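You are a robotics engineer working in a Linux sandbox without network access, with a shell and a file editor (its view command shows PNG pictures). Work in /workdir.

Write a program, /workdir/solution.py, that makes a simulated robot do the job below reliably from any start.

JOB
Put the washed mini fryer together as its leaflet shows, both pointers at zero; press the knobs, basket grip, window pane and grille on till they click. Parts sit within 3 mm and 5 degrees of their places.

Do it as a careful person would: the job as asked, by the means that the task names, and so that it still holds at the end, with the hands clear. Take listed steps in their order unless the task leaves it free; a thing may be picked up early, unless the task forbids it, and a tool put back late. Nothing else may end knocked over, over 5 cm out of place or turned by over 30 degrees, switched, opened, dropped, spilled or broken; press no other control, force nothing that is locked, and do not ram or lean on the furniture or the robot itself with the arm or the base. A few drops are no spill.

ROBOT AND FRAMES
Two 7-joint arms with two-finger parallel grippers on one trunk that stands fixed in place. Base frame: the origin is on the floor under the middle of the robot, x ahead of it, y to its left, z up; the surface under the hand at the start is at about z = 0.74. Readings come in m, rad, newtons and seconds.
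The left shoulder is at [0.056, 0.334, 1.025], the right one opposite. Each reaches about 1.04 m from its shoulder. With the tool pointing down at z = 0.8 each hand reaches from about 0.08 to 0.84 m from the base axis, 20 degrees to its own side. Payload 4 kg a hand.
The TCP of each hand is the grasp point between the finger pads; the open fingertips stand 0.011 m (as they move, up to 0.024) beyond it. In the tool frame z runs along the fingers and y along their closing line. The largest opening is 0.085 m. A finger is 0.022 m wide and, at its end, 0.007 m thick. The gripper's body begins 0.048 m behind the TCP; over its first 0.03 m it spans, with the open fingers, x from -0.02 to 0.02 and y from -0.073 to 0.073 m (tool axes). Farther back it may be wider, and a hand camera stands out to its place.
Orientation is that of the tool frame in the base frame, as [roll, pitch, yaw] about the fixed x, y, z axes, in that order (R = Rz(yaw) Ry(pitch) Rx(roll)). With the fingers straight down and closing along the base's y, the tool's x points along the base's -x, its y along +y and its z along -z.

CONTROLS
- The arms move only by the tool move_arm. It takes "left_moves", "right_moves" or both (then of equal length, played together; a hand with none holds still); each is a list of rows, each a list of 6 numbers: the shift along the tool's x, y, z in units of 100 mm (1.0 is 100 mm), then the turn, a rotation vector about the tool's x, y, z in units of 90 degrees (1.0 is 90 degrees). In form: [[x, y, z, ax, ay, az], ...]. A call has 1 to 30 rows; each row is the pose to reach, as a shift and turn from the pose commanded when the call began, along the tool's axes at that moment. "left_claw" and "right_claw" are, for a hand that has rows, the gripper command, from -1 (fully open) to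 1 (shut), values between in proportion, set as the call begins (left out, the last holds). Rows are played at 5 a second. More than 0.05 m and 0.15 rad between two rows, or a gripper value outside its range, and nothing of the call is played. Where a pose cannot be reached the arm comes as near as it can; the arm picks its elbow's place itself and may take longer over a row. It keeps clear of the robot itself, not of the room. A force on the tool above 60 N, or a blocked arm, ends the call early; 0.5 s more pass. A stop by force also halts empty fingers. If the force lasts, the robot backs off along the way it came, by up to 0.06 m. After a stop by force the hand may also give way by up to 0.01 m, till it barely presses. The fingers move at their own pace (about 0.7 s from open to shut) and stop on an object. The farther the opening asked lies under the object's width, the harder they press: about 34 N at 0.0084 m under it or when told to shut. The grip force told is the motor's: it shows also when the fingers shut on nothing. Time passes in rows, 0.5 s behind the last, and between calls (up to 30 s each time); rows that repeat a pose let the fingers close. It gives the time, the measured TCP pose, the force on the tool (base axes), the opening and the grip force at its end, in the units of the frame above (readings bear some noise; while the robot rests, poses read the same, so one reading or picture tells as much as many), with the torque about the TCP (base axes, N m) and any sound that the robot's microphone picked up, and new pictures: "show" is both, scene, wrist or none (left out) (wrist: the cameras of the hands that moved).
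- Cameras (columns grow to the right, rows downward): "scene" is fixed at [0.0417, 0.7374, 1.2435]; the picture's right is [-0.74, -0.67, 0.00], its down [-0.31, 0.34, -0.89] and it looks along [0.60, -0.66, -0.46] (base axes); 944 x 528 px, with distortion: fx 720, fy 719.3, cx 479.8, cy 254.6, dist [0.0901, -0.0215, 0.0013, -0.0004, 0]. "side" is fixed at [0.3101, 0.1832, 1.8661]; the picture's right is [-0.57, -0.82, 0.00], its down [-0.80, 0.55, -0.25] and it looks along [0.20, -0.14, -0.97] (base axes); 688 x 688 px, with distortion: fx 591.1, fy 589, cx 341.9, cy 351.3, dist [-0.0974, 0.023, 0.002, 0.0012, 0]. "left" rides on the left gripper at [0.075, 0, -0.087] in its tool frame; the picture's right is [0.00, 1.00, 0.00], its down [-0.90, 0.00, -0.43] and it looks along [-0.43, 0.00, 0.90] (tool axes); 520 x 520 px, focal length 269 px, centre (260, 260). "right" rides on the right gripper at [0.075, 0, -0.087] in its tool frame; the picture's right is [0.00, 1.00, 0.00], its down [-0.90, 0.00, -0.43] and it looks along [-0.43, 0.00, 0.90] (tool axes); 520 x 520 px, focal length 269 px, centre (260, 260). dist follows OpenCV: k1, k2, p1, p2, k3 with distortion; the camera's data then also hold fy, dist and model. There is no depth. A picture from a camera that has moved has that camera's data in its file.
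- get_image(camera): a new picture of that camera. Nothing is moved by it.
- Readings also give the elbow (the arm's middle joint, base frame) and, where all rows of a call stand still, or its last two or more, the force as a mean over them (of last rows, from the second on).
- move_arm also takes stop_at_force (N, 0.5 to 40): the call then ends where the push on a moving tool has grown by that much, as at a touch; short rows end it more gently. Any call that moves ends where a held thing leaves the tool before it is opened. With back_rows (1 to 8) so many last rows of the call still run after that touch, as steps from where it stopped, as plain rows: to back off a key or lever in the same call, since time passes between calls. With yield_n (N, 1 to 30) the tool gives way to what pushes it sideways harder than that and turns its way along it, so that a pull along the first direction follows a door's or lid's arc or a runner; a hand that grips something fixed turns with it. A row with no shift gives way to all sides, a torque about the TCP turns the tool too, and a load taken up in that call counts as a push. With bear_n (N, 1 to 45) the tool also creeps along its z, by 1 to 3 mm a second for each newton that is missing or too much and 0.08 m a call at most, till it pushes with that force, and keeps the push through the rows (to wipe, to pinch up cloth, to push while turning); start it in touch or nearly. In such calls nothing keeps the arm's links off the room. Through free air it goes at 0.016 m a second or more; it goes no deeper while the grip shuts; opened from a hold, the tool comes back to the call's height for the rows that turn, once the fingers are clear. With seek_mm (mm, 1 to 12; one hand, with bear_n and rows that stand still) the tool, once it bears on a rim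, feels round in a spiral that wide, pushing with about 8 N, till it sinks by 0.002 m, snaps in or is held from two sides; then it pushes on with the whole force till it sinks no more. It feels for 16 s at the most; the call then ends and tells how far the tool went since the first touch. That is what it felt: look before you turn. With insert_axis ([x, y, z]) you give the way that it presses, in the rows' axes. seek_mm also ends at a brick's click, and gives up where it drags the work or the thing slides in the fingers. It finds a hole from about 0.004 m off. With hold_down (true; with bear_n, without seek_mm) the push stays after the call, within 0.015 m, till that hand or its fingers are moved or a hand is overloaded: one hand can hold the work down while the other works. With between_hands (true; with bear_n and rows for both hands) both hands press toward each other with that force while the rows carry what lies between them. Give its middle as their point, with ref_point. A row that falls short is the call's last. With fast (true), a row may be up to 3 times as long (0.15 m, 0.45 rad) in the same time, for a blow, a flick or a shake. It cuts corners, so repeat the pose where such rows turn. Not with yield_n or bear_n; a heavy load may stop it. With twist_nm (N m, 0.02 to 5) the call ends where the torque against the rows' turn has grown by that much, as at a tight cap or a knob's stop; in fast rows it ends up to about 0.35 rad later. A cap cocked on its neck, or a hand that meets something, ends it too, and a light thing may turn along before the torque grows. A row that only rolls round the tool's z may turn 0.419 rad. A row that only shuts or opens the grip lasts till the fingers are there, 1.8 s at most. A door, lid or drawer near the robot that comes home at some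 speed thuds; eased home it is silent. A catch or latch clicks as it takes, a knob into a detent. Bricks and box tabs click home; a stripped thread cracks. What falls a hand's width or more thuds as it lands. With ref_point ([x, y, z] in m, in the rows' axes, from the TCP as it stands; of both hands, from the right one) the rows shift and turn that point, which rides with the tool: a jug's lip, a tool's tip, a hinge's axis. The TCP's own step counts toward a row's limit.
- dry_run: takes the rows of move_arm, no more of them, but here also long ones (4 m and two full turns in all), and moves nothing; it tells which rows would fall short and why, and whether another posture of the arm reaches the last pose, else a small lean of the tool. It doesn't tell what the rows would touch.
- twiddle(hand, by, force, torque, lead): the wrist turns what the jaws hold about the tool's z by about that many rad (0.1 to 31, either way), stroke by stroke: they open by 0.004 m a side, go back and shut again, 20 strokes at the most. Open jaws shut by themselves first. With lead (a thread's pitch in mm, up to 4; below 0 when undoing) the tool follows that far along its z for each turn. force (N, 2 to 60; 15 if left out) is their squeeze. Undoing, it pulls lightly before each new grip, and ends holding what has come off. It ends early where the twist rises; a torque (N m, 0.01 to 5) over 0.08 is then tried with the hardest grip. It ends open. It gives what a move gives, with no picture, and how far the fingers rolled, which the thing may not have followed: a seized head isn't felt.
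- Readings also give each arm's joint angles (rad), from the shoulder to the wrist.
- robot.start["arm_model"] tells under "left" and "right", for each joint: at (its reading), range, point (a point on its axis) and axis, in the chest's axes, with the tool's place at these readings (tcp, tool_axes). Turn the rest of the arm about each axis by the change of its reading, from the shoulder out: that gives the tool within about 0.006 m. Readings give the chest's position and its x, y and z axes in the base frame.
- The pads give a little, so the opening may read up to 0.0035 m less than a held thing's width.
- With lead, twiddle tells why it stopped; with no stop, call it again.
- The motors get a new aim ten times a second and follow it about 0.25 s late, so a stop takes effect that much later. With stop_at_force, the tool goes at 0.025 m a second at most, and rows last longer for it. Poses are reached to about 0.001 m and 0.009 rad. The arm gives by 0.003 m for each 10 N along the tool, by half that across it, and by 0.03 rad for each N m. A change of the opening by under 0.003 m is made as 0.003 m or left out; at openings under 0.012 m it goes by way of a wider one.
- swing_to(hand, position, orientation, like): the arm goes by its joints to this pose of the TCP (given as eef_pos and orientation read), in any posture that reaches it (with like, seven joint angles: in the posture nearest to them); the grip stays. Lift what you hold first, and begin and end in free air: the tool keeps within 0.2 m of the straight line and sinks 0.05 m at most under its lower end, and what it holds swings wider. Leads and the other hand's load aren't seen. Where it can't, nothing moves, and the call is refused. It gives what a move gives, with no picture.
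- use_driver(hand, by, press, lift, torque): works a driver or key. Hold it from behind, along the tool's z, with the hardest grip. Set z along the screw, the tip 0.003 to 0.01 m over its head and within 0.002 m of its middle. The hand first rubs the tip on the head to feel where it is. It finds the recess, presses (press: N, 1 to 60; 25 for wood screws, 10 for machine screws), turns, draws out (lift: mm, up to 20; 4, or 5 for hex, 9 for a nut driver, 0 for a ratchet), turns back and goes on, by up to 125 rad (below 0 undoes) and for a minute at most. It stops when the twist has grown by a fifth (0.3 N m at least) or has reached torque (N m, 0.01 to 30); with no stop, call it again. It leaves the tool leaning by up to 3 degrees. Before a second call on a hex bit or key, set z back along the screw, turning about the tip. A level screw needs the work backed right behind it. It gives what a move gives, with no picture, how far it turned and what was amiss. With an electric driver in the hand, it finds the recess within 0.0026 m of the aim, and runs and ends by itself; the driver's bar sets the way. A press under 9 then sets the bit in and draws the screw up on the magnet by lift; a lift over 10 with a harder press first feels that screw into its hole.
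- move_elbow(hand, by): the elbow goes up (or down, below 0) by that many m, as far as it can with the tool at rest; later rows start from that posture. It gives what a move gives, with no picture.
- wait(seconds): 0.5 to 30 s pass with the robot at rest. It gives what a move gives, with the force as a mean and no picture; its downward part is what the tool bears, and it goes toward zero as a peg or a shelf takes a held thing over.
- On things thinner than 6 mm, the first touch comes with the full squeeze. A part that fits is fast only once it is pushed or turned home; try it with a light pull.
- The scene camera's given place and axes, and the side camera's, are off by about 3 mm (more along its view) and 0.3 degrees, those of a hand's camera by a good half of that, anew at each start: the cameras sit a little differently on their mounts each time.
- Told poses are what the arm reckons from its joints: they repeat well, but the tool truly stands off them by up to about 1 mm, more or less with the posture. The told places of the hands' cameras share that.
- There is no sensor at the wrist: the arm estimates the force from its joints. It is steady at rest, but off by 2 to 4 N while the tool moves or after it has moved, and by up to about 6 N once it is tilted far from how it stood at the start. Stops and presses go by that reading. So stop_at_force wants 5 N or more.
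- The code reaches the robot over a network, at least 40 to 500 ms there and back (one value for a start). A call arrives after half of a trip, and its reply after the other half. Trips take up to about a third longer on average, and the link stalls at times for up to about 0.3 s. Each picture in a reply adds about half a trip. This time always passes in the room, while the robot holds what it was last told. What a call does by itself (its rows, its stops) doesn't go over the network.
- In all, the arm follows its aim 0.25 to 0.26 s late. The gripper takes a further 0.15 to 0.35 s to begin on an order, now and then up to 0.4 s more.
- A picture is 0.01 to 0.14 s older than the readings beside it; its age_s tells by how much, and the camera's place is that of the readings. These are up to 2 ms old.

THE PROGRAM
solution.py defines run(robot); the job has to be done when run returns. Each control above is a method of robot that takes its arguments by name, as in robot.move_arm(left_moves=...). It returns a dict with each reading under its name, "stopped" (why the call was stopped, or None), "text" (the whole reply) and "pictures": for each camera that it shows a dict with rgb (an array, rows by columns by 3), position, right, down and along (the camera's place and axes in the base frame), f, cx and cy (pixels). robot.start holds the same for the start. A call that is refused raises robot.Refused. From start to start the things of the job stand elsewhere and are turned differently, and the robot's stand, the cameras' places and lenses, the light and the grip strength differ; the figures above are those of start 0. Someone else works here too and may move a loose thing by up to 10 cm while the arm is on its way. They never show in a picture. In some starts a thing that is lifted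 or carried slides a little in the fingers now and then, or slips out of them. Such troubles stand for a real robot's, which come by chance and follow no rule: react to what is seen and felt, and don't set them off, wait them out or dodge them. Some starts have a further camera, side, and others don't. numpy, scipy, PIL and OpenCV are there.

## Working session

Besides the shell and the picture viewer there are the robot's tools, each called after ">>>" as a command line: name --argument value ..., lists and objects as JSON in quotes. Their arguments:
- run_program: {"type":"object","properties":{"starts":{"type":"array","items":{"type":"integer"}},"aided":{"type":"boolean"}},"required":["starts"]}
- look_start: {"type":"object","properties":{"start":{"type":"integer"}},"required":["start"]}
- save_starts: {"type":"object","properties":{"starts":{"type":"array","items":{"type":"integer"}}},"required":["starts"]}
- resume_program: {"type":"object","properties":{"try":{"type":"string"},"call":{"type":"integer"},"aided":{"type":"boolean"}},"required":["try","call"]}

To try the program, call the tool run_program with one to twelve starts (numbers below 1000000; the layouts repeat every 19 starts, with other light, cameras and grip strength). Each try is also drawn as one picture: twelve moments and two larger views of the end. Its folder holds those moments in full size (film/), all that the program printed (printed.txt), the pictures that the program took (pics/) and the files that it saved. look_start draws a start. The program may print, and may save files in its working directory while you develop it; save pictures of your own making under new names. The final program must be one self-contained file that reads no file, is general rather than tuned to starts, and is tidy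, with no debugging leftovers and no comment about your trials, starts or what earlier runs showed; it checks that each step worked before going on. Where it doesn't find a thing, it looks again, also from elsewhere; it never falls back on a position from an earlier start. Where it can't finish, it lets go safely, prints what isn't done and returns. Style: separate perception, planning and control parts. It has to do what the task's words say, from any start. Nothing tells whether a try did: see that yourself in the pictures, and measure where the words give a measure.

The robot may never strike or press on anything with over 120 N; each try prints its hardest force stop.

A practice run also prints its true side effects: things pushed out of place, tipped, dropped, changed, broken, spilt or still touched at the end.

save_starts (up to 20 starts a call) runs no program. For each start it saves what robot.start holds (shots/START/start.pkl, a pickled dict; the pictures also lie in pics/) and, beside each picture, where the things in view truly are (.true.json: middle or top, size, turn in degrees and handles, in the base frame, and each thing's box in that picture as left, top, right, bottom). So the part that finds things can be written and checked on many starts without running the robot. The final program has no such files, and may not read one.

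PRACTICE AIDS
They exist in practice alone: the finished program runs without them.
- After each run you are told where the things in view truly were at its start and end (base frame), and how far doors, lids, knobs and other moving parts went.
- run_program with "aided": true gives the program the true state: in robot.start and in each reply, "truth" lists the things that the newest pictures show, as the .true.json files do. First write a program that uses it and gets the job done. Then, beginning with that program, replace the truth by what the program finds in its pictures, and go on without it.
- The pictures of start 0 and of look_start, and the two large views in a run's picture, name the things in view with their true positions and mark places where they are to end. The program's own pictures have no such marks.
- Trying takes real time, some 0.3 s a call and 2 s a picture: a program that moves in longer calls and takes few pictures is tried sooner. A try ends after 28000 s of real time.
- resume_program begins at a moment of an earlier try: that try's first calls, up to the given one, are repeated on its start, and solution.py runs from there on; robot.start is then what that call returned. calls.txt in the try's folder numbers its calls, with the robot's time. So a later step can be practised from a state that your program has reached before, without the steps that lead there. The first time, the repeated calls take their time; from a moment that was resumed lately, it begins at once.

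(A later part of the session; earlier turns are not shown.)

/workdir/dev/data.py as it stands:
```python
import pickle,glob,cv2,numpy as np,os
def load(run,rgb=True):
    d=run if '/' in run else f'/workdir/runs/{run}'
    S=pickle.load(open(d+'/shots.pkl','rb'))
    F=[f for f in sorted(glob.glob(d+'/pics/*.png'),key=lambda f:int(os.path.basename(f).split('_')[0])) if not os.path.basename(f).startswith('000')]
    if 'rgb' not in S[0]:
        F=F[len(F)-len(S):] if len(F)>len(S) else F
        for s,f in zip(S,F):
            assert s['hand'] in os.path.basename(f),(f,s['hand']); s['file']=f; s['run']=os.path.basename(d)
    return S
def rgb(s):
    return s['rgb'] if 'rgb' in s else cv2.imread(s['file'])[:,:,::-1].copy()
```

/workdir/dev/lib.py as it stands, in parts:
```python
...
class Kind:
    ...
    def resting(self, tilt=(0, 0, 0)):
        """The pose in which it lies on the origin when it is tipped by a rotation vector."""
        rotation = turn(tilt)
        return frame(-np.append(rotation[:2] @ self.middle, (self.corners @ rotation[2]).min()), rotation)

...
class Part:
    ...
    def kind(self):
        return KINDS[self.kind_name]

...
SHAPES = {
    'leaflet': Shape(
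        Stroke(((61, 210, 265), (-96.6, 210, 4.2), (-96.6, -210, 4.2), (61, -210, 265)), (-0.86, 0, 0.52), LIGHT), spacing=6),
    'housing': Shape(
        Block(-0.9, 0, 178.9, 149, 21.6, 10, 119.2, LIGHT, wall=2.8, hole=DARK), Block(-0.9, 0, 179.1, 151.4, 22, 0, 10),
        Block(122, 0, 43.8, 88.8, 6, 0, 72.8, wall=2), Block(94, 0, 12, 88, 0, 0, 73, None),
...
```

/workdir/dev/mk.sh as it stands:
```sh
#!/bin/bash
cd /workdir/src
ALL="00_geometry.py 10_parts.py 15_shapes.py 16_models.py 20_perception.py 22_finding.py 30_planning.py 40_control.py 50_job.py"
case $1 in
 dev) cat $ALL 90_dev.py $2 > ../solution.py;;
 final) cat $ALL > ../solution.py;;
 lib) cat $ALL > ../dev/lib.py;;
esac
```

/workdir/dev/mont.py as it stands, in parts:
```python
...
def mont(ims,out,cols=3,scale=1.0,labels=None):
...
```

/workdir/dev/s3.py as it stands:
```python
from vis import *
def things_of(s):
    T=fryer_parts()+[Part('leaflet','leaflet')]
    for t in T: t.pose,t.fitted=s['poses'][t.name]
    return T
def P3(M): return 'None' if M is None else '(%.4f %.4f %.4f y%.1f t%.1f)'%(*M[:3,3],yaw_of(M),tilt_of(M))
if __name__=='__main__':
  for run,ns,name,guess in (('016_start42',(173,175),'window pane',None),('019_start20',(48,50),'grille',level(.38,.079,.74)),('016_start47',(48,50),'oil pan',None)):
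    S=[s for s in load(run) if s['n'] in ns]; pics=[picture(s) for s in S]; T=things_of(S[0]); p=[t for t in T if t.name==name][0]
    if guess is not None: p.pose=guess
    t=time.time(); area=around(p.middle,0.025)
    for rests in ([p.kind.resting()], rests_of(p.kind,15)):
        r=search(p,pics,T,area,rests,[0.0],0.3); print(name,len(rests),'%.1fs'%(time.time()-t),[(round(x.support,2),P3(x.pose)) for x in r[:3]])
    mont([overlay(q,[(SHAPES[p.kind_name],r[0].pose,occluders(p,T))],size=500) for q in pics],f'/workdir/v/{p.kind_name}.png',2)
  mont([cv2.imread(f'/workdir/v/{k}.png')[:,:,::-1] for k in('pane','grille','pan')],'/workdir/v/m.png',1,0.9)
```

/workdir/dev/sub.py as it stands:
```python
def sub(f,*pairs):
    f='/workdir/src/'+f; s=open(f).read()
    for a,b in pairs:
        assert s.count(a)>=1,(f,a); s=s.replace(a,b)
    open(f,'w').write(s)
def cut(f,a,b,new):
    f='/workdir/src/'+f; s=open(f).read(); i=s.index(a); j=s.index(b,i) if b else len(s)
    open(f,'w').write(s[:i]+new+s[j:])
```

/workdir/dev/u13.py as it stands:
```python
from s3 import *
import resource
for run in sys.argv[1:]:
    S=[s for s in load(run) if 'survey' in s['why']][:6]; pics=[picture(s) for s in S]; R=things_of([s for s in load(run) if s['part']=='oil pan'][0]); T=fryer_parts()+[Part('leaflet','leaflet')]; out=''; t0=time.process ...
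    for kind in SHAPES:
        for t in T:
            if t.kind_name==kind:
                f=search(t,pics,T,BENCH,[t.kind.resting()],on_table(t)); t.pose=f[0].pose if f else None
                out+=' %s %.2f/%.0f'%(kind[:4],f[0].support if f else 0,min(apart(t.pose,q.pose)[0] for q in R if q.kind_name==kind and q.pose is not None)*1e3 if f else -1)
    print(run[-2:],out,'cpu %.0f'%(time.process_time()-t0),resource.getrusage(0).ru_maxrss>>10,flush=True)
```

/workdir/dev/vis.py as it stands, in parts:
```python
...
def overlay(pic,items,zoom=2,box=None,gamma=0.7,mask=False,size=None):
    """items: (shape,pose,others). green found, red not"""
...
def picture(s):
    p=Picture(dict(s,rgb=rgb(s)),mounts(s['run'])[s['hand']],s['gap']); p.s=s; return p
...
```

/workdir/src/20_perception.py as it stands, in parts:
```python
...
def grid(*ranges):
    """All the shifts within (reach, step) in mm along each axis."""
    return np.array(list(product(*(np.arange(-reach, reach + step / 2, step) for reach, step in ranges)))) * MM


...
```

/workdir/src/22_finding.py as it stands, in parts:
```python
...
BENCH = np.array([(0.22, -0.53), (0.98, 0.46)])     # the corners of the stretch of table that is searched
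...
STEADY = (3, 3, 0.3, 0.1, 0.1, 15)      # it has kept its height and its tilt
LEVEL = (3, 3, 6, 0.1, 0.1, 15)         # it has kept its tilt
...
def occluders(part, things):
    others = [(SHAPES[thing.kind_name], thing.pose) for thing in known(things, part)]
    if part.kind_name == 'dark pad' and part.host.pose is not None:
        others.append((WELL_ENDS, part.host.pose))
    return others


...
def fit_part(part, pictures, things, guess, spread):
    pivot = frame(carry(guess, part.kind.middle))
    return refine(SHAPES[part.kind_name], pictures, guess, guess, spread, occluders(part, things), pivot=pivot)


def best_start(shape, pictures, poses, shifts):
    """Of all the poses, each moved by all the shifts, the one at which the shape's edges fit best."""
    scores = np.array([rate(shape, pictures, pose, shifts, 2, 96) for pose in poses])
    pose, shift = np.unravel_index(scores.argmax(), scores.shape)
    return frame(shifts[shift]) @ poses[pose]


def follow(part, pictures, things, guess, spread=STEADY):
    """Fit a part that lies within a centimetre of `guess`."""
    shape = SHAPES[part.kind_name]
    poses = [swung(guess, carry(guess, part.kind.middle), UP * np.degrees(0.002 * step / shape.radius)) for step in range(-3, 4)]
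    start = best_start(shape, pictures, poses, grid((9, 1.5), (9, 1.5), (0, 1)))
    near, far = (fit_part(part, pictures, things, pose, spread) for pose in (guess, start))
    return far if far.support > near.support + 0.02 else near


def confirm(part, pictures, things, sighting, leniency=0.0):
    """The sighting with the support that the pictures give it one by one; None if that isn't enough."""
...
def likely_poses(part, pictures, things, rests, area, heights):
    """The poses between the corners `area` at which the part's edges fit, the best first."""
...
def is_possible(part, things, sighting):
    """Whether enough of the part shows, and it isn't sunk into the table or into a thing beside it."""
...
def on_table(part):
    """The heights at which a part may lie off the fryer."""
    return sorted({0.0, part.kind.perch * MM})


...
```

```bash
cd /workdir/dev; for r in 41 43 45 46 47; do echo $r; grep "SEARCH\|FOUND" ../runs/016_start$r/log.txt | head -16 | grep "pan \|basket \(r\|(\|N\|0\)\|grease" | cut -c1-110; done; cat > u14.py <<'E'
from s3 import *
import vis
for run,name in (('016_start45','basket'),('016_start46','basket'),('016_start46','oil pan'),('016_start47','oil pan'),('016_start41','grease filter pad'),('016_start43','grease filter pad'),('016_start46','grease filter pad')):
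    A=load(run); S=[s for s in A if 'survey' in s['why']][:6]; pics=[picture(s) for s in S]; T=things_of([s for s in A if s['part']=='oil pan'][0]); t=[t for t in T if t.name==name][0]; ref=t.pose; t.pose=None; out=[]
    for k,pose in enumerate(islice(likely_poses(t,pics,T,[t.kind.resting()],BENCH,on_table(t)),16)):
        s=follow(t,pics,T,pose,LEVEL if t.kind.perch else STEADY); c=confirm(t,pics,T,s,.3)
        if c: out.append((k,round(float(c.support),2),round(float(c.seen),2),c.pose[:3,3].round(3).tolist(),bool(is_possible(t,T,c))))
    print(run,name,P3(ref),out[:3])
E
python u14.py
```

```text
41
  SEARCH oil pan (0.5953 0.1484 0.7405 y170.9 t0.1)
  SEARCH basket (0.5139 0.3525 0.7400 y11.6 t0.0)
  SEARCH grease filter pad None
  SEARCH grease filter pad (0.7801 0.2586 0.7533 y3.0 t0.0)
43
  SEARCH oil pan (0.5486 0.1521 0.7402 y-2.3 t0.1)
  SEARCH basket (0.4889 0.3439 0.7399 y-5.3 t0.2)
  SEARCH grease filter pad (0.7859 0.2776 0.7531 y-2.5 t0.0)
  SEARCH oil pan (0.4884 0.1782 0.7394 y178.1 t0.1)
45
  SEARCH oil pan (0.5050 0.1524 0.7395 y0.5 t0.2)
  SEARCH basket None
  SEARCH grease filter pad None
  SEARCH basket None
  SEARCH grease filter pad (0.7778 0.2656 0.7543 y170.7 t0.0)
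46
  SEARCH oil pan (0.5010 0.1446 0.7405 y172.9 t0.0)
  SEARCH basket (0.4832 0.3354 0.7400 y-12.0 t0.1)
  SEARCH grease filter pad (0.8680 -0.3642 0.7569 y33.4 t0.0)
  SEARCH basket (0.4971 0.2365 0.7402 y-5.4 t0.0)
  SEARCH grease filter pad (0.8705 -0.3652 0.7531 y33.3 t0.0)
  SEARCH grease filter pad (0.8678 -0.3636 0.7572 y33.5 t0.0)
47
  SEARCH oil pan (0.4980 0.1559 0.7402 y173.5 t0.1)
  SEARCH basket (0.5619 0.3404 0.7399 y6.1 t0.1)
  SEARCH grease filter pad (0.8124 0.2600 0.7507 y11.2 t0.0)
  SEARCH oil pan None
  SEARCH oil pan None
  SEARCH oil pan None
016_start45 basket None [(0, 0.74, 1.0, [0.559, 0.355, 0.74], True), (1, 0.62, 0.87, [0.607, 0.365, 0.74], True)]
016_start46 basket (0.4832 0.3354 0.7400 y-12.0 t0.1) [(0, 0.6, 1.0, [0.483, 0.335, 0.74], True), (1, 0.48, 1.0, [0.532, 0.325, 0.74], True)]
016_start46 oil pan (0.5010 0.1446 0.7405 y172.9 t0.0) [(0, 0.52, 1.0, [0.501, 0.145, 0.741], True), (2, 0.36, 1.0, [0.511, 0.144, 0.741], True)]
016_start47 oil pan (0.4980 0.1559 0.7402 y173.5 t0.1) [(0, 0.59, 1.0, [0.498, 0.156, 0.74], True), (1, 0.41, 1.0, [0.511, 0.139, 0.74], True), (6, 0.42, 1.0, [0.488, 0.157, 0.74], True)]
016_start41 grease filter pad (0.7801 0.2586 0.7533 y3.0 t0.0) [(1, 0.72, 1.0, [0.781, 0.257, 0.74], True), (7, 0.59, 1.0, [0.46, 0.339, 0.735], True), (11, 0.51, 1.0, [0.553, 0.435, 0.738], True)]
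016_start43 grease filter pad (0.7859 0.2776 0.7531 y-2.5 t0.0) [(1, 0.61, 1.0, [0.436, 0.333, 0.748], True), (2, 0.7, 1.0, [0.787, 0.276, 0.738], True)]
016_start46 grease filter pad (0.8680 -0.3642 0.7569 y33.4 t0.0) [(0, 0.96, 1.0, [0.779, 0.245, 0.754], True), (1, 0.69, 0.27, [0.385, -0.422, 0.732], False), (3, 0.53, 0.35, [0.385, -0.452, 0.733], False)]
```

```bash
cd /workdir/dev; cat > u15.py <<'E'
from s3 import *
ims=[]
for run,name in (('016_start46','basket'),('016_start46','oil pan'),('016_start47','oil pan'),('016_start45','basket')):
    A=load(run); S=[s for s in A if 'survey' in s['why']][:6]; pics=[picture(s) for s in S]; T=things_of([s for s in A if s['part']=='oil pan'][0]); t=[t for t in T if t.name==name][0]; t.pose=None
    pose=next(likely_poses(t,pics,T,[t.kind.resting()],BENCH,on_table(t))); s=follow(t,pics,T,pose); V=[fit_part(t,[q],T,s.pose,STEADY) for q in pics]
    print(run,name,round(s.support,2),[(round(float(v.support),2),round(float(v.seen),2)) for v in V])
    for k in np.argsort([-v.seen for v in V])[:3]: ims.append(overlay(pics[k],[(SHAPES[t.kind_name],V[k].pose,occluders(t,T))],size=300))
mont(ims,'/workdir/v/m.png',6)
E
python u15.py; grep -h "SEARCH" ../runs/020_start5[23457]/log.txt ../runs/020_start4*/log.txt | awk '/ r1 h[12] /' | grep -v "(0" | cut -c1-60 | awk '{print $2,$3}' | sort | uniq -c
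```

```text
016_start46 basket 0.58 [(0.91, 1.0), (0.86, 0.93), (0.92, 0.26), (0.0, 0.0), (0.0, 0.0), (0.04, 1.0)]
016_start46 oil pan 0.53 [(0.8, 1.0), (0.67, 0.73), (0.73, 0.78), (0.0, 0.0), (0.0, 0.0), (0.04, 1.0)]
016_start47 oil pan 0.59 [(0.92, 1.0), (0.68, 0.59), (0.65, 0.68), (0.0, 0.0), (0.0, 0.0), (0.2, 1.0)]
016_start45 basket 0.72 [(0.78, 1.0), (0.68, 0.87), (0.0, 0.0), (0.0, 0.0), (0.0, 0.0), (0.77, 0.7)]
     47 basket grip
      1 basket r1
     26 grille r1
     57 heating unit
      8 temperature knob
      6 timer knob
```

```bash
cd /workdir/dev; python - <<'E'
from sub import *
sub('22_finding.py',("    start = best_start(shape, pictures, poses, grid((9, 1.5), (9, 1.5), (0, 1)))","    depth = 12 if spread == LEVEL and len(pictures) > 1 else 0\n    start = best_start(shape, pictures, poses, grid((9, 1.5), (9, 1.5), (depth, 3)))"))
E
(python u13.py 016_start41 016_start43 > /tmp/a.txt 2>&1 &); python u13.py 016_start45 020_start53; sleep 12; cat /tmp/a.txt; cd ..; bash dev/mk.sh dev
```

```text
45  leaf 0.90/0 hous 0.70/1 cove 0.80/0 pan 0.75/0 heat 0.76/0 bask 0.00/-1 pane 0.95/0 gril 0.81/0 grip 0.94/0 dark 0.96/0 pale 0.94/1 knob 0.91/0 knob 0.87/0 cpu 75 297
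53  leaf 0.97/0 hous 0.77/0 cove 0.91/0 pan 0.80/0 heat 0.80/1 bask 0.92/0 pane 0.99/0 gril 0.95/0 grip 0.94/0 dark 0.99/0 pale 0.96/5 knob 0.95/0 knob 0.95/0 cpu 42 316
41  leaf 0.95/0 hous 0.70/0 cove 0.88/0 pan 0.75/1 heat 0.82/0 bask 0.86/0 pane 0.98/0 gril 0.93/0 grip 0.94/0 dark 0.98/1 pale 0.96/1 knob 0.90/0 knob 0.90/0 cpu 55 297
43  leaf 0.96/0 hous 0.74/0 cove 0.87/0 pan 0.79/0 heat 0.78/0 bask 0.87/0 pane 0.99/0 gril 0.90/0 grip 0.96/0 dark 0.98/1 pale 0.00/-1 knob 0.96/0 knob 0.95/2 cpu 38 307
```

>>> run_program --starts '[68,69,70,71,72,73,74,75]'

```text
start 68: the program ran to its end; ended at 1005 s after 426 calls; force stops 0; side effects: none; picture: runs/022_start68/film.png
truly, at the start (base frame, m): enamel oil pan middle [0.564, 0.15, 0.786], turned -80.0 degrees; heating unit middle [0.598, -0.227, 0.809], turned -86.0 degrees; small mesh basket middle [0.562, 0.357, 0.786], turned -84.0 degrees; mini fryer cover middle [0.534, -0.4, 0.767], turned -89.0 degrees; grease filter pad middle [0.777, 0.234, 0.756], turned -91.0 degrees; charcoal filter pad middle [0.779, 0.349, 0.756], turned -91.0 degrees; pointer knob middle [0.711, 0.215, 0.748], turned -116.0 degrees; pointer knob middle [0.72, 0.073, 0.748], turned -78.0 degrees; basket grip middle [0.701, 0.342, 0.749], turned 178.0 degrees; window pane middle [0.684, -0.384, 0.746], turned -80.0 degrees; vent grille middle [0.775, -0.408, 0.746], turned -74.0 degrees; mini fryer housing middle [0.603, -0.05, 0.803], turned -90.0 degrees; golden spring roll middle [0.546, 0.495, 0.755], turned -3.0 degrees; golden spring roll middle [0.543, 0.543, 0.755], turned 2.0 degrees; small nugget middle [0.641, 0.503, 0.754], turned 4.0 degrees; golden spring roll middle [0.546, 0.591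, 0.755], turned -2.0 degrees
truly, at the end (base frame, m): enamel oil pan middle [0.594, -0.049, 0.817], turned -90.0 degrees; heating unit middle [0.634, -0.05, 0.847], turned -90.0 degrees; small mesh basket middle [0.559, -0.051, 0.835], turned -90.0 degrees; mini fryer cover middle [0.595, -0.049, 0.883], turned -90.0 degrees; grease filter pad middle [0.648, -0.05, 0.881], turned -90.0 degrees; charcoal filter pad middle [0.647, -0.05, 0.888], turned -90.0 degrees; pointer knob middle [0.715, -0.078, 0.917], turned -90.0 degrees; pointer knob middle [0.715, -0.022, 0.917], turned -87.0 degrees; basket grip middle [0.443, -0.051, 0.881], turned -90.0 degrees; window pane middle [0.547, -0.049, 0.881], turned -90.0 degrees; vent grille middle [0.647, -0.049, 0.89], turned -90.0 degrees; golden spring roll middle [0.546, 0.495, 0.755], turned -3.0 degrees; golden spring roll middle [0.543, 0.543, 0.755], turned 2.0 degrees; small nugget middle [0.641, 0.503, 0.754], turned 4.0 degrees; golden spring roll middle [0.546, 0.591, 0.755], turned -2.0 degrees; draining tray middle [0.61, 0.567, 0.746], turned -90.0 degrees
the oil pan has moved; trying again
the fingers met something above the basket; trying again
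the cover is not in the fingers; trying again
the grille is not in the fingers; trying again
The fryer is put together.

start 69: the program ran to its end; ended at 1051 s after 437 calls; force stops 0; side effects: none; picture: runs/022_start69/film.png
truly, at the start (base frame, m): enamel oil pan middle [0.452, 0.145, 0.786], turned -85.0 degrees; heating unit middle [0.546, -0.225, 0.809], turned -97.0 degrees; small mesh basket middle [0.531, 0.352, 0.786], turned -70.0 degrees; mini fryer cover middle [0.519, -0.42, 0.767], turned -97.0 degrees; grease filter pad middle [0.778, 0.254, 0.756], turned -108.0 degrees; charcoal filter pad middle [0.814, 0.363, 0.756], turned -108.0 degrees; pointer knob middle [0.704, 0.164, 0.748], turned -67.0 degrees; pointer knob middle [0.712, 0.087, 0.748], turned -79.0 degrees; basket grip middle [0.647, 0.192, 0.749], turned -168.0 degrees; window pane middle [0.703, -0.298, 0.746], turned -94.0 degrees; vent grille middle [0.698, -0.449, 0.746], turned -92.0 degrees; mini fryer housing middle [0.603, -0.05, 0.803], turned -90.0 degrees; golden spring roll middle [0.546, 0.495, 0.755], turned -3.0 degrees; golden spring roll middle [0.543, 0.543, 0.755], turned 2.0 degrees; small nugget middle [0.641, 0.503, 0.754], turned 4.0 degrees; golden spring roll middle [0.546, 0.591, 0.755], turned -2.0 degrees
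truly, at the end (base frame, m): enamel oil pan middle [0.595, -0.05, 0.817], turned -91.0 degrees; heating unit middle [0.635, -0.051, 0.847], turned -90.0 degrees; small mesh basket middle [0.558, -0.05, 0.836], turned -90.0 degrees; mini fryer cover middle [0.596, -0.051, 0.883], turned -91.0 degrees; grease filter pad middle [0.632, -0.022, 0.896], turned -90.0 degrees; charcoal filter pad middle [0.814, 0.363, 0.756], turned -108.0 degrees; pointer knob middle [0.716, -0.079, 0.917], turned -90.0 degrees; pointer knob middle [0.717, -0.023, 0.917], turned -88.0 degrees; basket grip middle [0.442, -0.05, 0.881], turned -90.0 degrees; window pane middle [0.548, -0.051, 0.881], turned -90.0 degrees; vent grille middle [0.698, -0.449, 0.746], turned -92.0 degrees; golden spring roll middle [0.546, 0.495, 0.755], turned -3.0 degrees; golden spring roll middle [0.543, 0.543, 0.755], turned 2.0 degrees; small nugget middle [0.641, 0.503, 0.754], turned 4.0 degrees; golden spring roll middle [0.546, 0.591, 0.755], turned -2.0 degrees; draining tray middle [0.61, 0.567, 0.746], turned -90.0 degrees
the grease filter pad is not in the fingers; trying again
the grease filter pad is not in the fingers; trying again
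the grease filter pad is not in the fingers
the grease filter pad has moved; trying again
there is no way to the grease filter pad; trying again
there is no way to the grease filter pad; trying again
there is no way to the grease filter pad; trying again
Not done: fitting the grease filter pad, fitting the charcoal filter pad, fitting the grille

start 70: the program ran to its end; ended at 1607 s after 560 calls; force stops 0; side effects: none; picture: runs/022_start70/film.png
truly, at the start (base frame, m): enamel oil pan middle [0.6, 0.154, 0.786], turned -96.0 degrees; heating unit middle [0.556, -0.231, 0.809], turned -96.0 degrees; small mesh basket middle [0.55, 0.337, 0.786], turned -93.0 degrees; mini fryer cover middle [0.5, -0.394, 0.767], turned -89.0 degrees; grease filter pad middle [0.784, 0.267, 0.756], turned -94.0 degrees; charcoal filter pad middle [0.793, 0.382, 0.756], turned -94.0 degrees; pointer knob middle [0.755, 0.164, 0.748], turned -83.0 degrees; pointer knob middle [0.738, 0.097, 0.748], turned -85.0 degrees; basket grip middle [0.697, 0.311, 0.749], turned 178.0 degrees; window pane middle [0.722, -0.335, 0.746], turned -89.0 degrees; vent grille middle [0.821, -0.369, 0.746], turned -104.0 degrees; mini fryer housing middle [0.603, -0.05, 0.803], turned -90.0 degrees; golden spring roll middle [0.546, 0.495, 0.755], turned -3.0 degrees; golden spring roll middle [0.543, 0.543, 0.755], turned 2.0 degrees; small nugget middle [0.641, 0.503, 0.754], turned 4.0 degrees; drying board middle [0.788, 0.325, 0.746], turned -94.0 degrees
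truly, at the end (base frame, m): enamel oil pan middle [0.591, -0.05, 0.817], turned -90.0 degrees; heating unit middle [0.634, -0.051, 0.847], turned -90.0 degrees; small mesh basket middle [0.559, -0.051, 0.835], turned -90.0 degrees; mini fryer cover middle [0.59, -0.051, 0.883], turned -90.0 degrees; grease filter pad middle [0.643, -0.052, 0.881], turned -90.0 degrees; charcoal filter pad middle [0.642, -0.052, 0.888], turned -90.0 degrees; pointer knob middle [0.714, -0.079, 0.917], turned -90.0 degrees; pointer knob middle [0.714, -0.023, 0.917], turned -90.0 degrees; basket grip middle [0.442, -0.052, 0.881], turned -89.0 degrees; window pane middle [0.542, -0.051, 0.881], turned -90.0 degrees; vent grille middle [0.821, -0.369, 0.746], turned -104.0 degrees; golden spring roll middle [0.546, 0.495, 0.755], turned -3.0 degrees; golden spring roll middle [0.543, 0.543, 0.755], turned 2.0 degrees; small nugget middle [0.641, 0.503, 0.754], turned 4.0 degrees; golden spring roll middle [0.546, 0.591, 0.755], turned -2.0 degrees; draining tray middle [0.61, 0.567, 0.746], turned -90.0 degrees
the grease filter pad is not in the fingers; trying again
the charcoal filter pad has moved; trying again
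there is no way to the charcoal filter pad; trying again
the charcoal filter pad has moved; trying again
the charcoal filter pad has moved; trying again
the charcoal filter pad has moved; trying again
the charcoal filter pad has moved; trying again
the charcoal filter pad has moved; trying again
the charcoal filter pad has moved; trying again
the charcoal filter pad has moved; trying again
the charcoal filter pad has moved; trying again
the charcoal filter pad has moved; trying again
Not done: fitting the charcoal filter pad, fitting the grille

start 71: the program ran to its end; ended at 580 s after 269 calls; force stops 0; side effects: none; picture: runs/022_start71/film.png
truly, at the start (base frame, m): enamel oil pan middle [0.51, 0.162, 0.786], turned -90.0 degrees; heating unit middle [0.663, -0.234, 0.809], turned -96.0 degrees; small mesh basket middle [0.479, 0.338, 0.786], turned -89.0 degrees; mini fryer cover middle [0.542, -0.426, 0.767], turned -84.0 degrees; grease filter pad middle [0.774, 0.253, 0.756], turned -97.0 degrees; charcoal filter pad middle [0.788, 0.368, 0.756], turned -97.0 degrees; pointer knob middle [0.7, 0.2, 0.748], turned -78.0 degrees; pointer knob middle [0.691, 0.097, 0.748], turned -95.0 degrees; basket grip middle [0.66, 0.338, 0.749], turned 166.0 degrees; window pane middle [0.706, -0.417, 0.746], turned -94.0 degrees; vent grille middle [0.805, -0.386, 0.746], turned -101.0 degrees; golden spring roll middle [0.546, 0.495, 0.755], turned -3.0 degrees; small nugget middle [0.641, 0.503, 0.754], turned 4.0 degrees; golden spring roll middle [0.543, 0.543, 0.755], turned 2.0 degrees; mini fryer housing middle [0.603, -0.05, 0.803], turned -90.0 degrees; small nugget middle [0.709, 0.503, 0.754], turned -3.0 degrees
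truly, at the end (base frame, m): enamel oil pan middle [0.594, -0.05, 0.817], turned -90.0 degrees; heating unit middle [0.634, -0.05, 0.847], turned -90.0 degrees; small mesh basket middle [0.559, -0.051, 0.835], turned -90.0 degrees; mini fryer cover middle [0.595, -0.049, 0.883], turned -90.0 degrees; grease filter pad middle [0.648, -0.05, 0.881], turned -90.0 degrees; charcoal filter pad middle [0.647, -0.048, 0.888], turned -91.0 degrees; pointer knob middle [0.715, -0.023, 0.917], turned -90.0 degrees; pointer knob middle [0.715, -0.079, 0.917], turned -89.0 degrees; basket grip middle [0.442, -0.05, 0.881], turned -90.0 degrees; window pane middle [0.547, -0.049, 0.881], turned -90.0 degrees; vent grille middle [0.647, -0.049, 0.89], turned -90.0 degrees; golden spring roll middle [0.546, 0.495, 0.755], turned -3.0 degrees; golden spring roll middle [0.543, 0.543, 0.755], turned 2.0 degrees; small nugget middle [0.641, 0.503, 0.754], turned 4.0 degrees; golden spring roll middle [0.546, 0.591, 0.755], turned -2.0 degrees; draining tray middle [0.61, 0.567, 0.746], turned -90.0 degrees
The fryer is put together.

start 72: the program ran to its end; ended at 781 s after 312 calls; force stops 0; side effects: none; picture: runs/022_start72/film.png
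truly, at the start (base frame, m): enamel oil pan middle [0.522, 0.151, 0.786], turned -94.0 degrees; heating unit middle [0.568, -0.234, 0.809], turned -91.0 degrees; small mesh basket middle [0.535, 0.356, 0.786], turned -83.0 degrees; mini fryer cover middle [0.493, -0.401, 0.767], turned -89.0 degrees; grease filter pad middle [0.809, 0.251, 0.756], turned -92.0 degrees; charcoal filter pad middle [0.812, 0.366, 0.756], turned -92.0 degrees; pointer knob middle [0.692, 0.208, 0.748], turned -65.0 degrees; pointer knob middle [0.719, 0.126, 0.748], turned -88.0 degrees; basket grip middle [0.721, 0.301, 0.749], turned -162.0 degrees; window pane middle [0.675, -0.368, 0.746], turned -100.0 degrees; vent grille middle [0.789, -0.367, 0.746], turned -104.0 degrees; mini fryer housing middle [0.603, -0.05, 0.803], turned -90.0 degrees; golden spring roll middle [0.546, 0.495, 0.755], turned -3.0 degrees; golden spring roll middle [0.543, 0.543, 0.755], turned 2.0 degrees; small nugget middle [0.641, 0.503, 0.754], turned 4.0 degrees
truly, at the end (base frame, m): enamel oil pan middle [0.595, -0.051, 0.817], turned -90.0 degrees; heating unit middle [0.634, -0.05, 0.847], turned -90.0 degrees; small mesh basket middle [0.558, -0.051, 0.835], turned -90.0 degrees; mini fryer cover middle [0.595, -0.051, 0.883], turned -90.0 degrees; grease filter pad middle [0.647, -0.052, 0.881], turned -90.0 degrees; charcoal filter pad middle [0.648, -0.051, 0.888], turned -90.0 degrees; pointer knob middle [0.715, -0.079, 0.917], turned -91.0 degrees; pointer knob middle [0.715, -0.023, 0.917], turned -90.0 degrees; basket grip middle [0.441, -0.051, 0.881], turned -90.0 degrees; window pane middle [0.547, -0.051, 0.881], turned -90.0 degrees; vent grille middle [0.647, -0.052,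 0.89], turned -90.0 degrees; golden spring roll middle [0.546, 0.495, 0.755], turned -3.0 degrees; golden spring roll middle [0.543, 0.543, 0.755], turned 2.0 degrees; small nugget middle [0.641, 0.503, 0.754], turned 4.0 degrees; golden spring roll middle [0.546, 0.591, 0.755], turned -2.0 degrees; draining tray middle [0.61, 0.567, 0.746], turned -90.0 degrees
the basket is not in the fingers; trying again
The fryer is put together.

start 73: the program ran to its end; ended at 778 s after 310 calls; force stops 0; side effects: none; picture: runs/022_start73/film.png
truly, at the start (base frame, m): enamel oil pan middle [0.582, 0.154, 0.786], turned -91.0 degrees; heating unit middle [0.59, -0.232, 0.809], turned -89.0 degrees; small mesh basket middle [0.443, 0.33, 0.786], turned -77.0 degrees; mini fryer cover middle [0.551, -0.418, 0.767], turned -78.0 degrees; grease filter pad middle [0.778, 0.234, 0.756], turned -88.0 degrees; charcoal filter pad middle [0.774, 0.349, 0.756], turned -88.0 degrees; pointer knob middle [0.758, 0.14, 0.748], turned -90.0 degrees; pointer knob middle [0.733, 0.077, 0.748], turned -86.0 degrees; basket grip middle [0.657, 0.305, 0.749], turned -176.0 degrees; window pane middle [0.724, -0.368, 0.746], turned -92.0 degrees; vent grille middle [0.905, -0.365, 0.746], turned -69.0 degrees; golden spring roll middle [0.546, 0.495, 0.755], turned -3.0 degrees; golden spring roll middle [0.543, 0.543, 0.755], turned 2.0 degrees; small nugget middle [0.641, 0.503, 0.754], turned 4.0 degrees; mini fryer housing middle [0.603, -0.05, 0.803], turned -90.0 degrees; small nugget middle [0.709, 0.503, 0.754], turned -3.0 degrees
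truly, at the end (base frame, m): enamel oil pan middle [0.593, -0.051, 0.817], turned -90.0 degrees; heating unit middle [0.634, -0.05, 0.847], turned -90.0 degrees; small mesh basket middle [0.558, -0.051, 0.835], turned -90.0 degrees; mini fryer cover middle [0.593, -0.05, 0.883], turned -90.0 degrees; grease filter pad middle [0.645, -0.051, 0.881], turned -90.0 degrees; charcoal filter pad middle [0.646, -0.051, 0.888], turned -90.0 degrees; pointer knob middle [0.714, -0.022, 0.917], turned -90.0 degrees; pointer knob middle [0.714, -0.078, 0.917], turned -89.0 degrees; basket grip middle [0.442, -0.051, 0.881], turned -90.0 degrees; window pane middle [0.545, -0.05, 0.881], turned -90.0 degrees; vent grille middle [0.645, -0.05, 0.89], turned -90.0 degrees; golden spring roll middle [0.546, 0.495, 0.755], turned -3.0 degrees; golden spring roll middle [0.543, 0.543, 0.755], turned 2.0 degrees; small nugget middle [0.641, 0.503, 0.754], turned 4.0 degrees; golden spring roll middle [0.546, 0.591, 0.755], turned -2.0 degrees; draining tray middle [0.61, 0.567, 0.746], turned -90.0 degrees
the cover has moved; trying again
The fryer is put together.

start 74: the program ran to its end; ended at 572 s after 265 calls; force stops 0; side effects: none; picture: runs/022_start74/film.png
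truly, at the start (base frame, m): enamel oil pan middle [0.554, 0.148, 0.786], turned -95.0 degrees; heating unit middle [0.665, -0.229, 0.809], turned -87.0 degrees; small mesh basket middle [0.494, 0.324, 0.786], turned -83.0 degrees; mini fryer cover middle [0.561, -0.433, 0.767], turned -94.0 degrees; grease filter pad middle [0.774, 0.248, 0.756], turned -86.0 degrees; charcoal filter pad middle [0.767, 0.362, 0.756], turned -86.0 degrees; pointer knob middle [0.754, 0.142, 0.748], turned -93.0 degrees; pointer knob middle [0.725, 0.075, 0.748], turned -114.0 degrees; basket grip middle [0.624, 0.35, 0.749], turned -180.0 degrees; window pane middle [0.712, -0.383, 0.746], turned -89.0 degrees; vent grille middle [0.88, -0.333, 0.746], turned -86.0 degrees; mini fryer housing middle [0.603, -0.05, 0.803], turned -90.0 degrees
truly, at the end (base frame, m): enamel oil pan middle [0.595, -0.05, 0.817], turned -90.0 degrees; heating unit middle [0.634, -0.05, 0.847], turned -90.0 degrees; small mesh basket middle [0.56, -0.05, 0.835], turned -90.0 degrees; mini fryer cover middle [0.595, -0.049, 0.883], turned -90.0 degrees; grease filter pad middle [0.648, -0.05, 0.881], turned -90.0 degrees; charcoal filter pad middle [0.647, -0.05, 0.888], turned -90.0 degrees; pointer knob middle [0.715, -0.022, 0.917], turned -90.0 degrees; pointer knob middle [0.715, -0.078, 0.917], turned -89.0 degrees; basket grip middle [0.443, -0.051, 0.881], turned -89.0 degrees; window pane middle [0.547, -0.049, 0.881], turned -90.0 degrees; vent grille middle [0.647, -0.049, 0.89], turned -90.0 degrees; golden spring roll middle [0.546, 0.495, 0.755], turned -3.0 degrees; golden spring roll middle [0.543, 0.543, 0.755], turned 2.0 degrees; small nugget middle [0.641, 0.503, 0.754],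 turned 4.0 degrees; golden spring roll middle [0.546, 0.591, 0.755], turned -2.0 degrees; draining tray middle [0.61, 0.567, 0.746], turned -90.0 degrees
The fryer is put together.

start 75: the program ran to its end; ended at 868 s after 344 calls; force stops 0; side effects: none; picture: runs/022_start75/film.png
truly, at the start (base frame, m): enamel oil pan middle [0.584, 0.153, 0.786], turned -98.0 degrees; heating unit middle [0.518, -0.225, 0.809], turned -95.0 degrees; small mesh basket middle [0.578, 0.37, 0.786], turned -88.0 degrees; mini fryer cover middle [0.564, -0.396, 0.767], turned -83.0 degrees; grease filter pad middle [0.825, 0.232, 0.756], turned -89.0 degrees; charcoal filter pad middle [0.823, 0.347, 0.756], turned -89.0 degrees; pointer knob middle [0.724, 0.201, 0.748], turned -103.0 degrees; pointer knob middle [0.729, 0.122, 0.748], turned -109.0 degrees; basket grip middle [0.741, 0.32, 0.749], turned 155.0 degrees; window pane middle [0.713, -0.414, 0.746], turned -97.0 degrees; vent grille middle [0.715, -0.292, 0.746], turned -97.0 degrees; mini fryer housing middle [0.603, -0.05, 0.803], turned -90.0 degrees; golden spring roll middle [0.546, 0.495, 0.755], turned -3.0 degrees; golden spring roll middle [0.543, 0.543, 0.755], turned 2.0 degrees; small nugget middle [0.641, 0.503, 0.754], turned 4.0 degrees
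truly, at the end (base frame, m): enamel oil pan middle [0.594, -0.051, 0.817], turned -90.0 degrees; heating unit middle [0.634, -0.051, 0.847], turned -90.0 degrees; small mesh basket middle [0.56, -0.05, 0.835], turned -90.0 degrees; mini fryer cover middle [0.595, -0.051, 0.883], turned -90.0 degrees; grease filter pad middle [0.643, -0.051, 0.89], turned -93.0 degrees; charcoal filter pad middle [0.823, 0.347, 0.756], turned -89.0 degrees; pointer knob middle [0.715, -0.079, 0.917], turned -89.0 degrees; pointer knob middle [0.715, -0.023, 0.917], turned -86.0 degrees; basket grip middle [0.443, -0.051, 0.881], turned -89.0 degrees; window pane middle [0.547, -0.051, 0.881], turned -90.0 degrees; vent grille middle [0.715, -0.292, 0.746], turned -97.0 degrees; golden spring roll middle [0.546, 0.495, 0.755], turned -3.0 degrees; small nugget middle [0.641, 0.503, 0.754], turned 4.0 degrees; draining tray middle [0.61, 0.567, 0.746], turned -90.0 degrees; golden spring roll middle [0.543, 0.639, 0.755], turned 3.0 degrees; small nugget middle [0.709, 0.503, 0.754], turned -3.0 degrees
the heating unit is not in the fingers; trying again
the grease filter pad is not in the fingers; trying again
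there is no way to the grease filter pad; trying again
there is no way to the grease filter pad; trying again
there is no way to the grease filter pad; trying again
Not done: fitting the grease filter pad, fitting the charcoal filter pad, fitting the grille
```

```bash
cd /workdir; ls; wc -l src/*; cat dev/mk.sh dev/sum.sh; ls runs | tail -20
```

```text
dev
lst.py
pics
runs
shots
solution.py
src
src_v1
src_v2
src_v3
start0
v
   137 src/00_geometry.py
   226 src/10_parts.py
   146 src/15_shapes.py
    67 src/16_models.py
   216 src/20_perception.py
   217 src/22_finding.py
   391 src/30_planning.py
   105 src/40_control.py
   518 src/50_job.py
    61 src/90_dev.py
  2084 total
#!/bin/bash
cd /workdir/src
ALL="00_geometry.py 10_parts.py 15_shapes.py 16_models.py 20_perception.py 22_finding.py 30_planning.py 40_control.py 50_job.py"
case $1 in
 dev) cat $ALL 90_dev.py $2 > ../solution.py;;
 final) cat $ALL > ../solution.py;;
 lib) cat $ALL > ../dev/lib.py;;
esac
#!/bin/bash
# one short report for each of the last N runs
for d in $(ls -d /workdir/runs/* | tail -${1:-1}); do echo "## $(basename $d) $(tail -1 $d/log.txt) calls $(wc -l < $d/calls.txt) elbow $(grep -o 'E-0\.[0-9]*' $d/log.txt | sort | tail -1) | $(tail -1 $d/printed.txt | cut -c1-80)"
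awk '/^=====/{p=$2" "$3} /SETBACK|Traceback|Error|NOTE|CHANGED/{print "   ",n,p,$0} /^[0-9]/{n=$1} /STOP/ && !/touch/{print "   ",p,$1,$3,substr($0,index($0,"STOP"),110)} /HEARD/ && !/snap/{print "   ",p,$1,$3,substr($0,index($0,"HEARD"))} /seek_mm/{print "   ",p,$1,"seek"} /<press<fit/ && /lower/{print "   ",p,$1,"fingertip press"}' $d/log.txt | sed 's/ cpu//;s/  */ /g' | cut -c1-170 | head -${2:-12}; done
019_start20
019_start21
019_start22
020_start48
020_start49
020_start50
020_start51
020_start52
020_start53
020_start54
020_start55
020_start57
022_start68
022_start69
022_start70
022_start71
022_start72
022_start73
022_start74
022_start75
```

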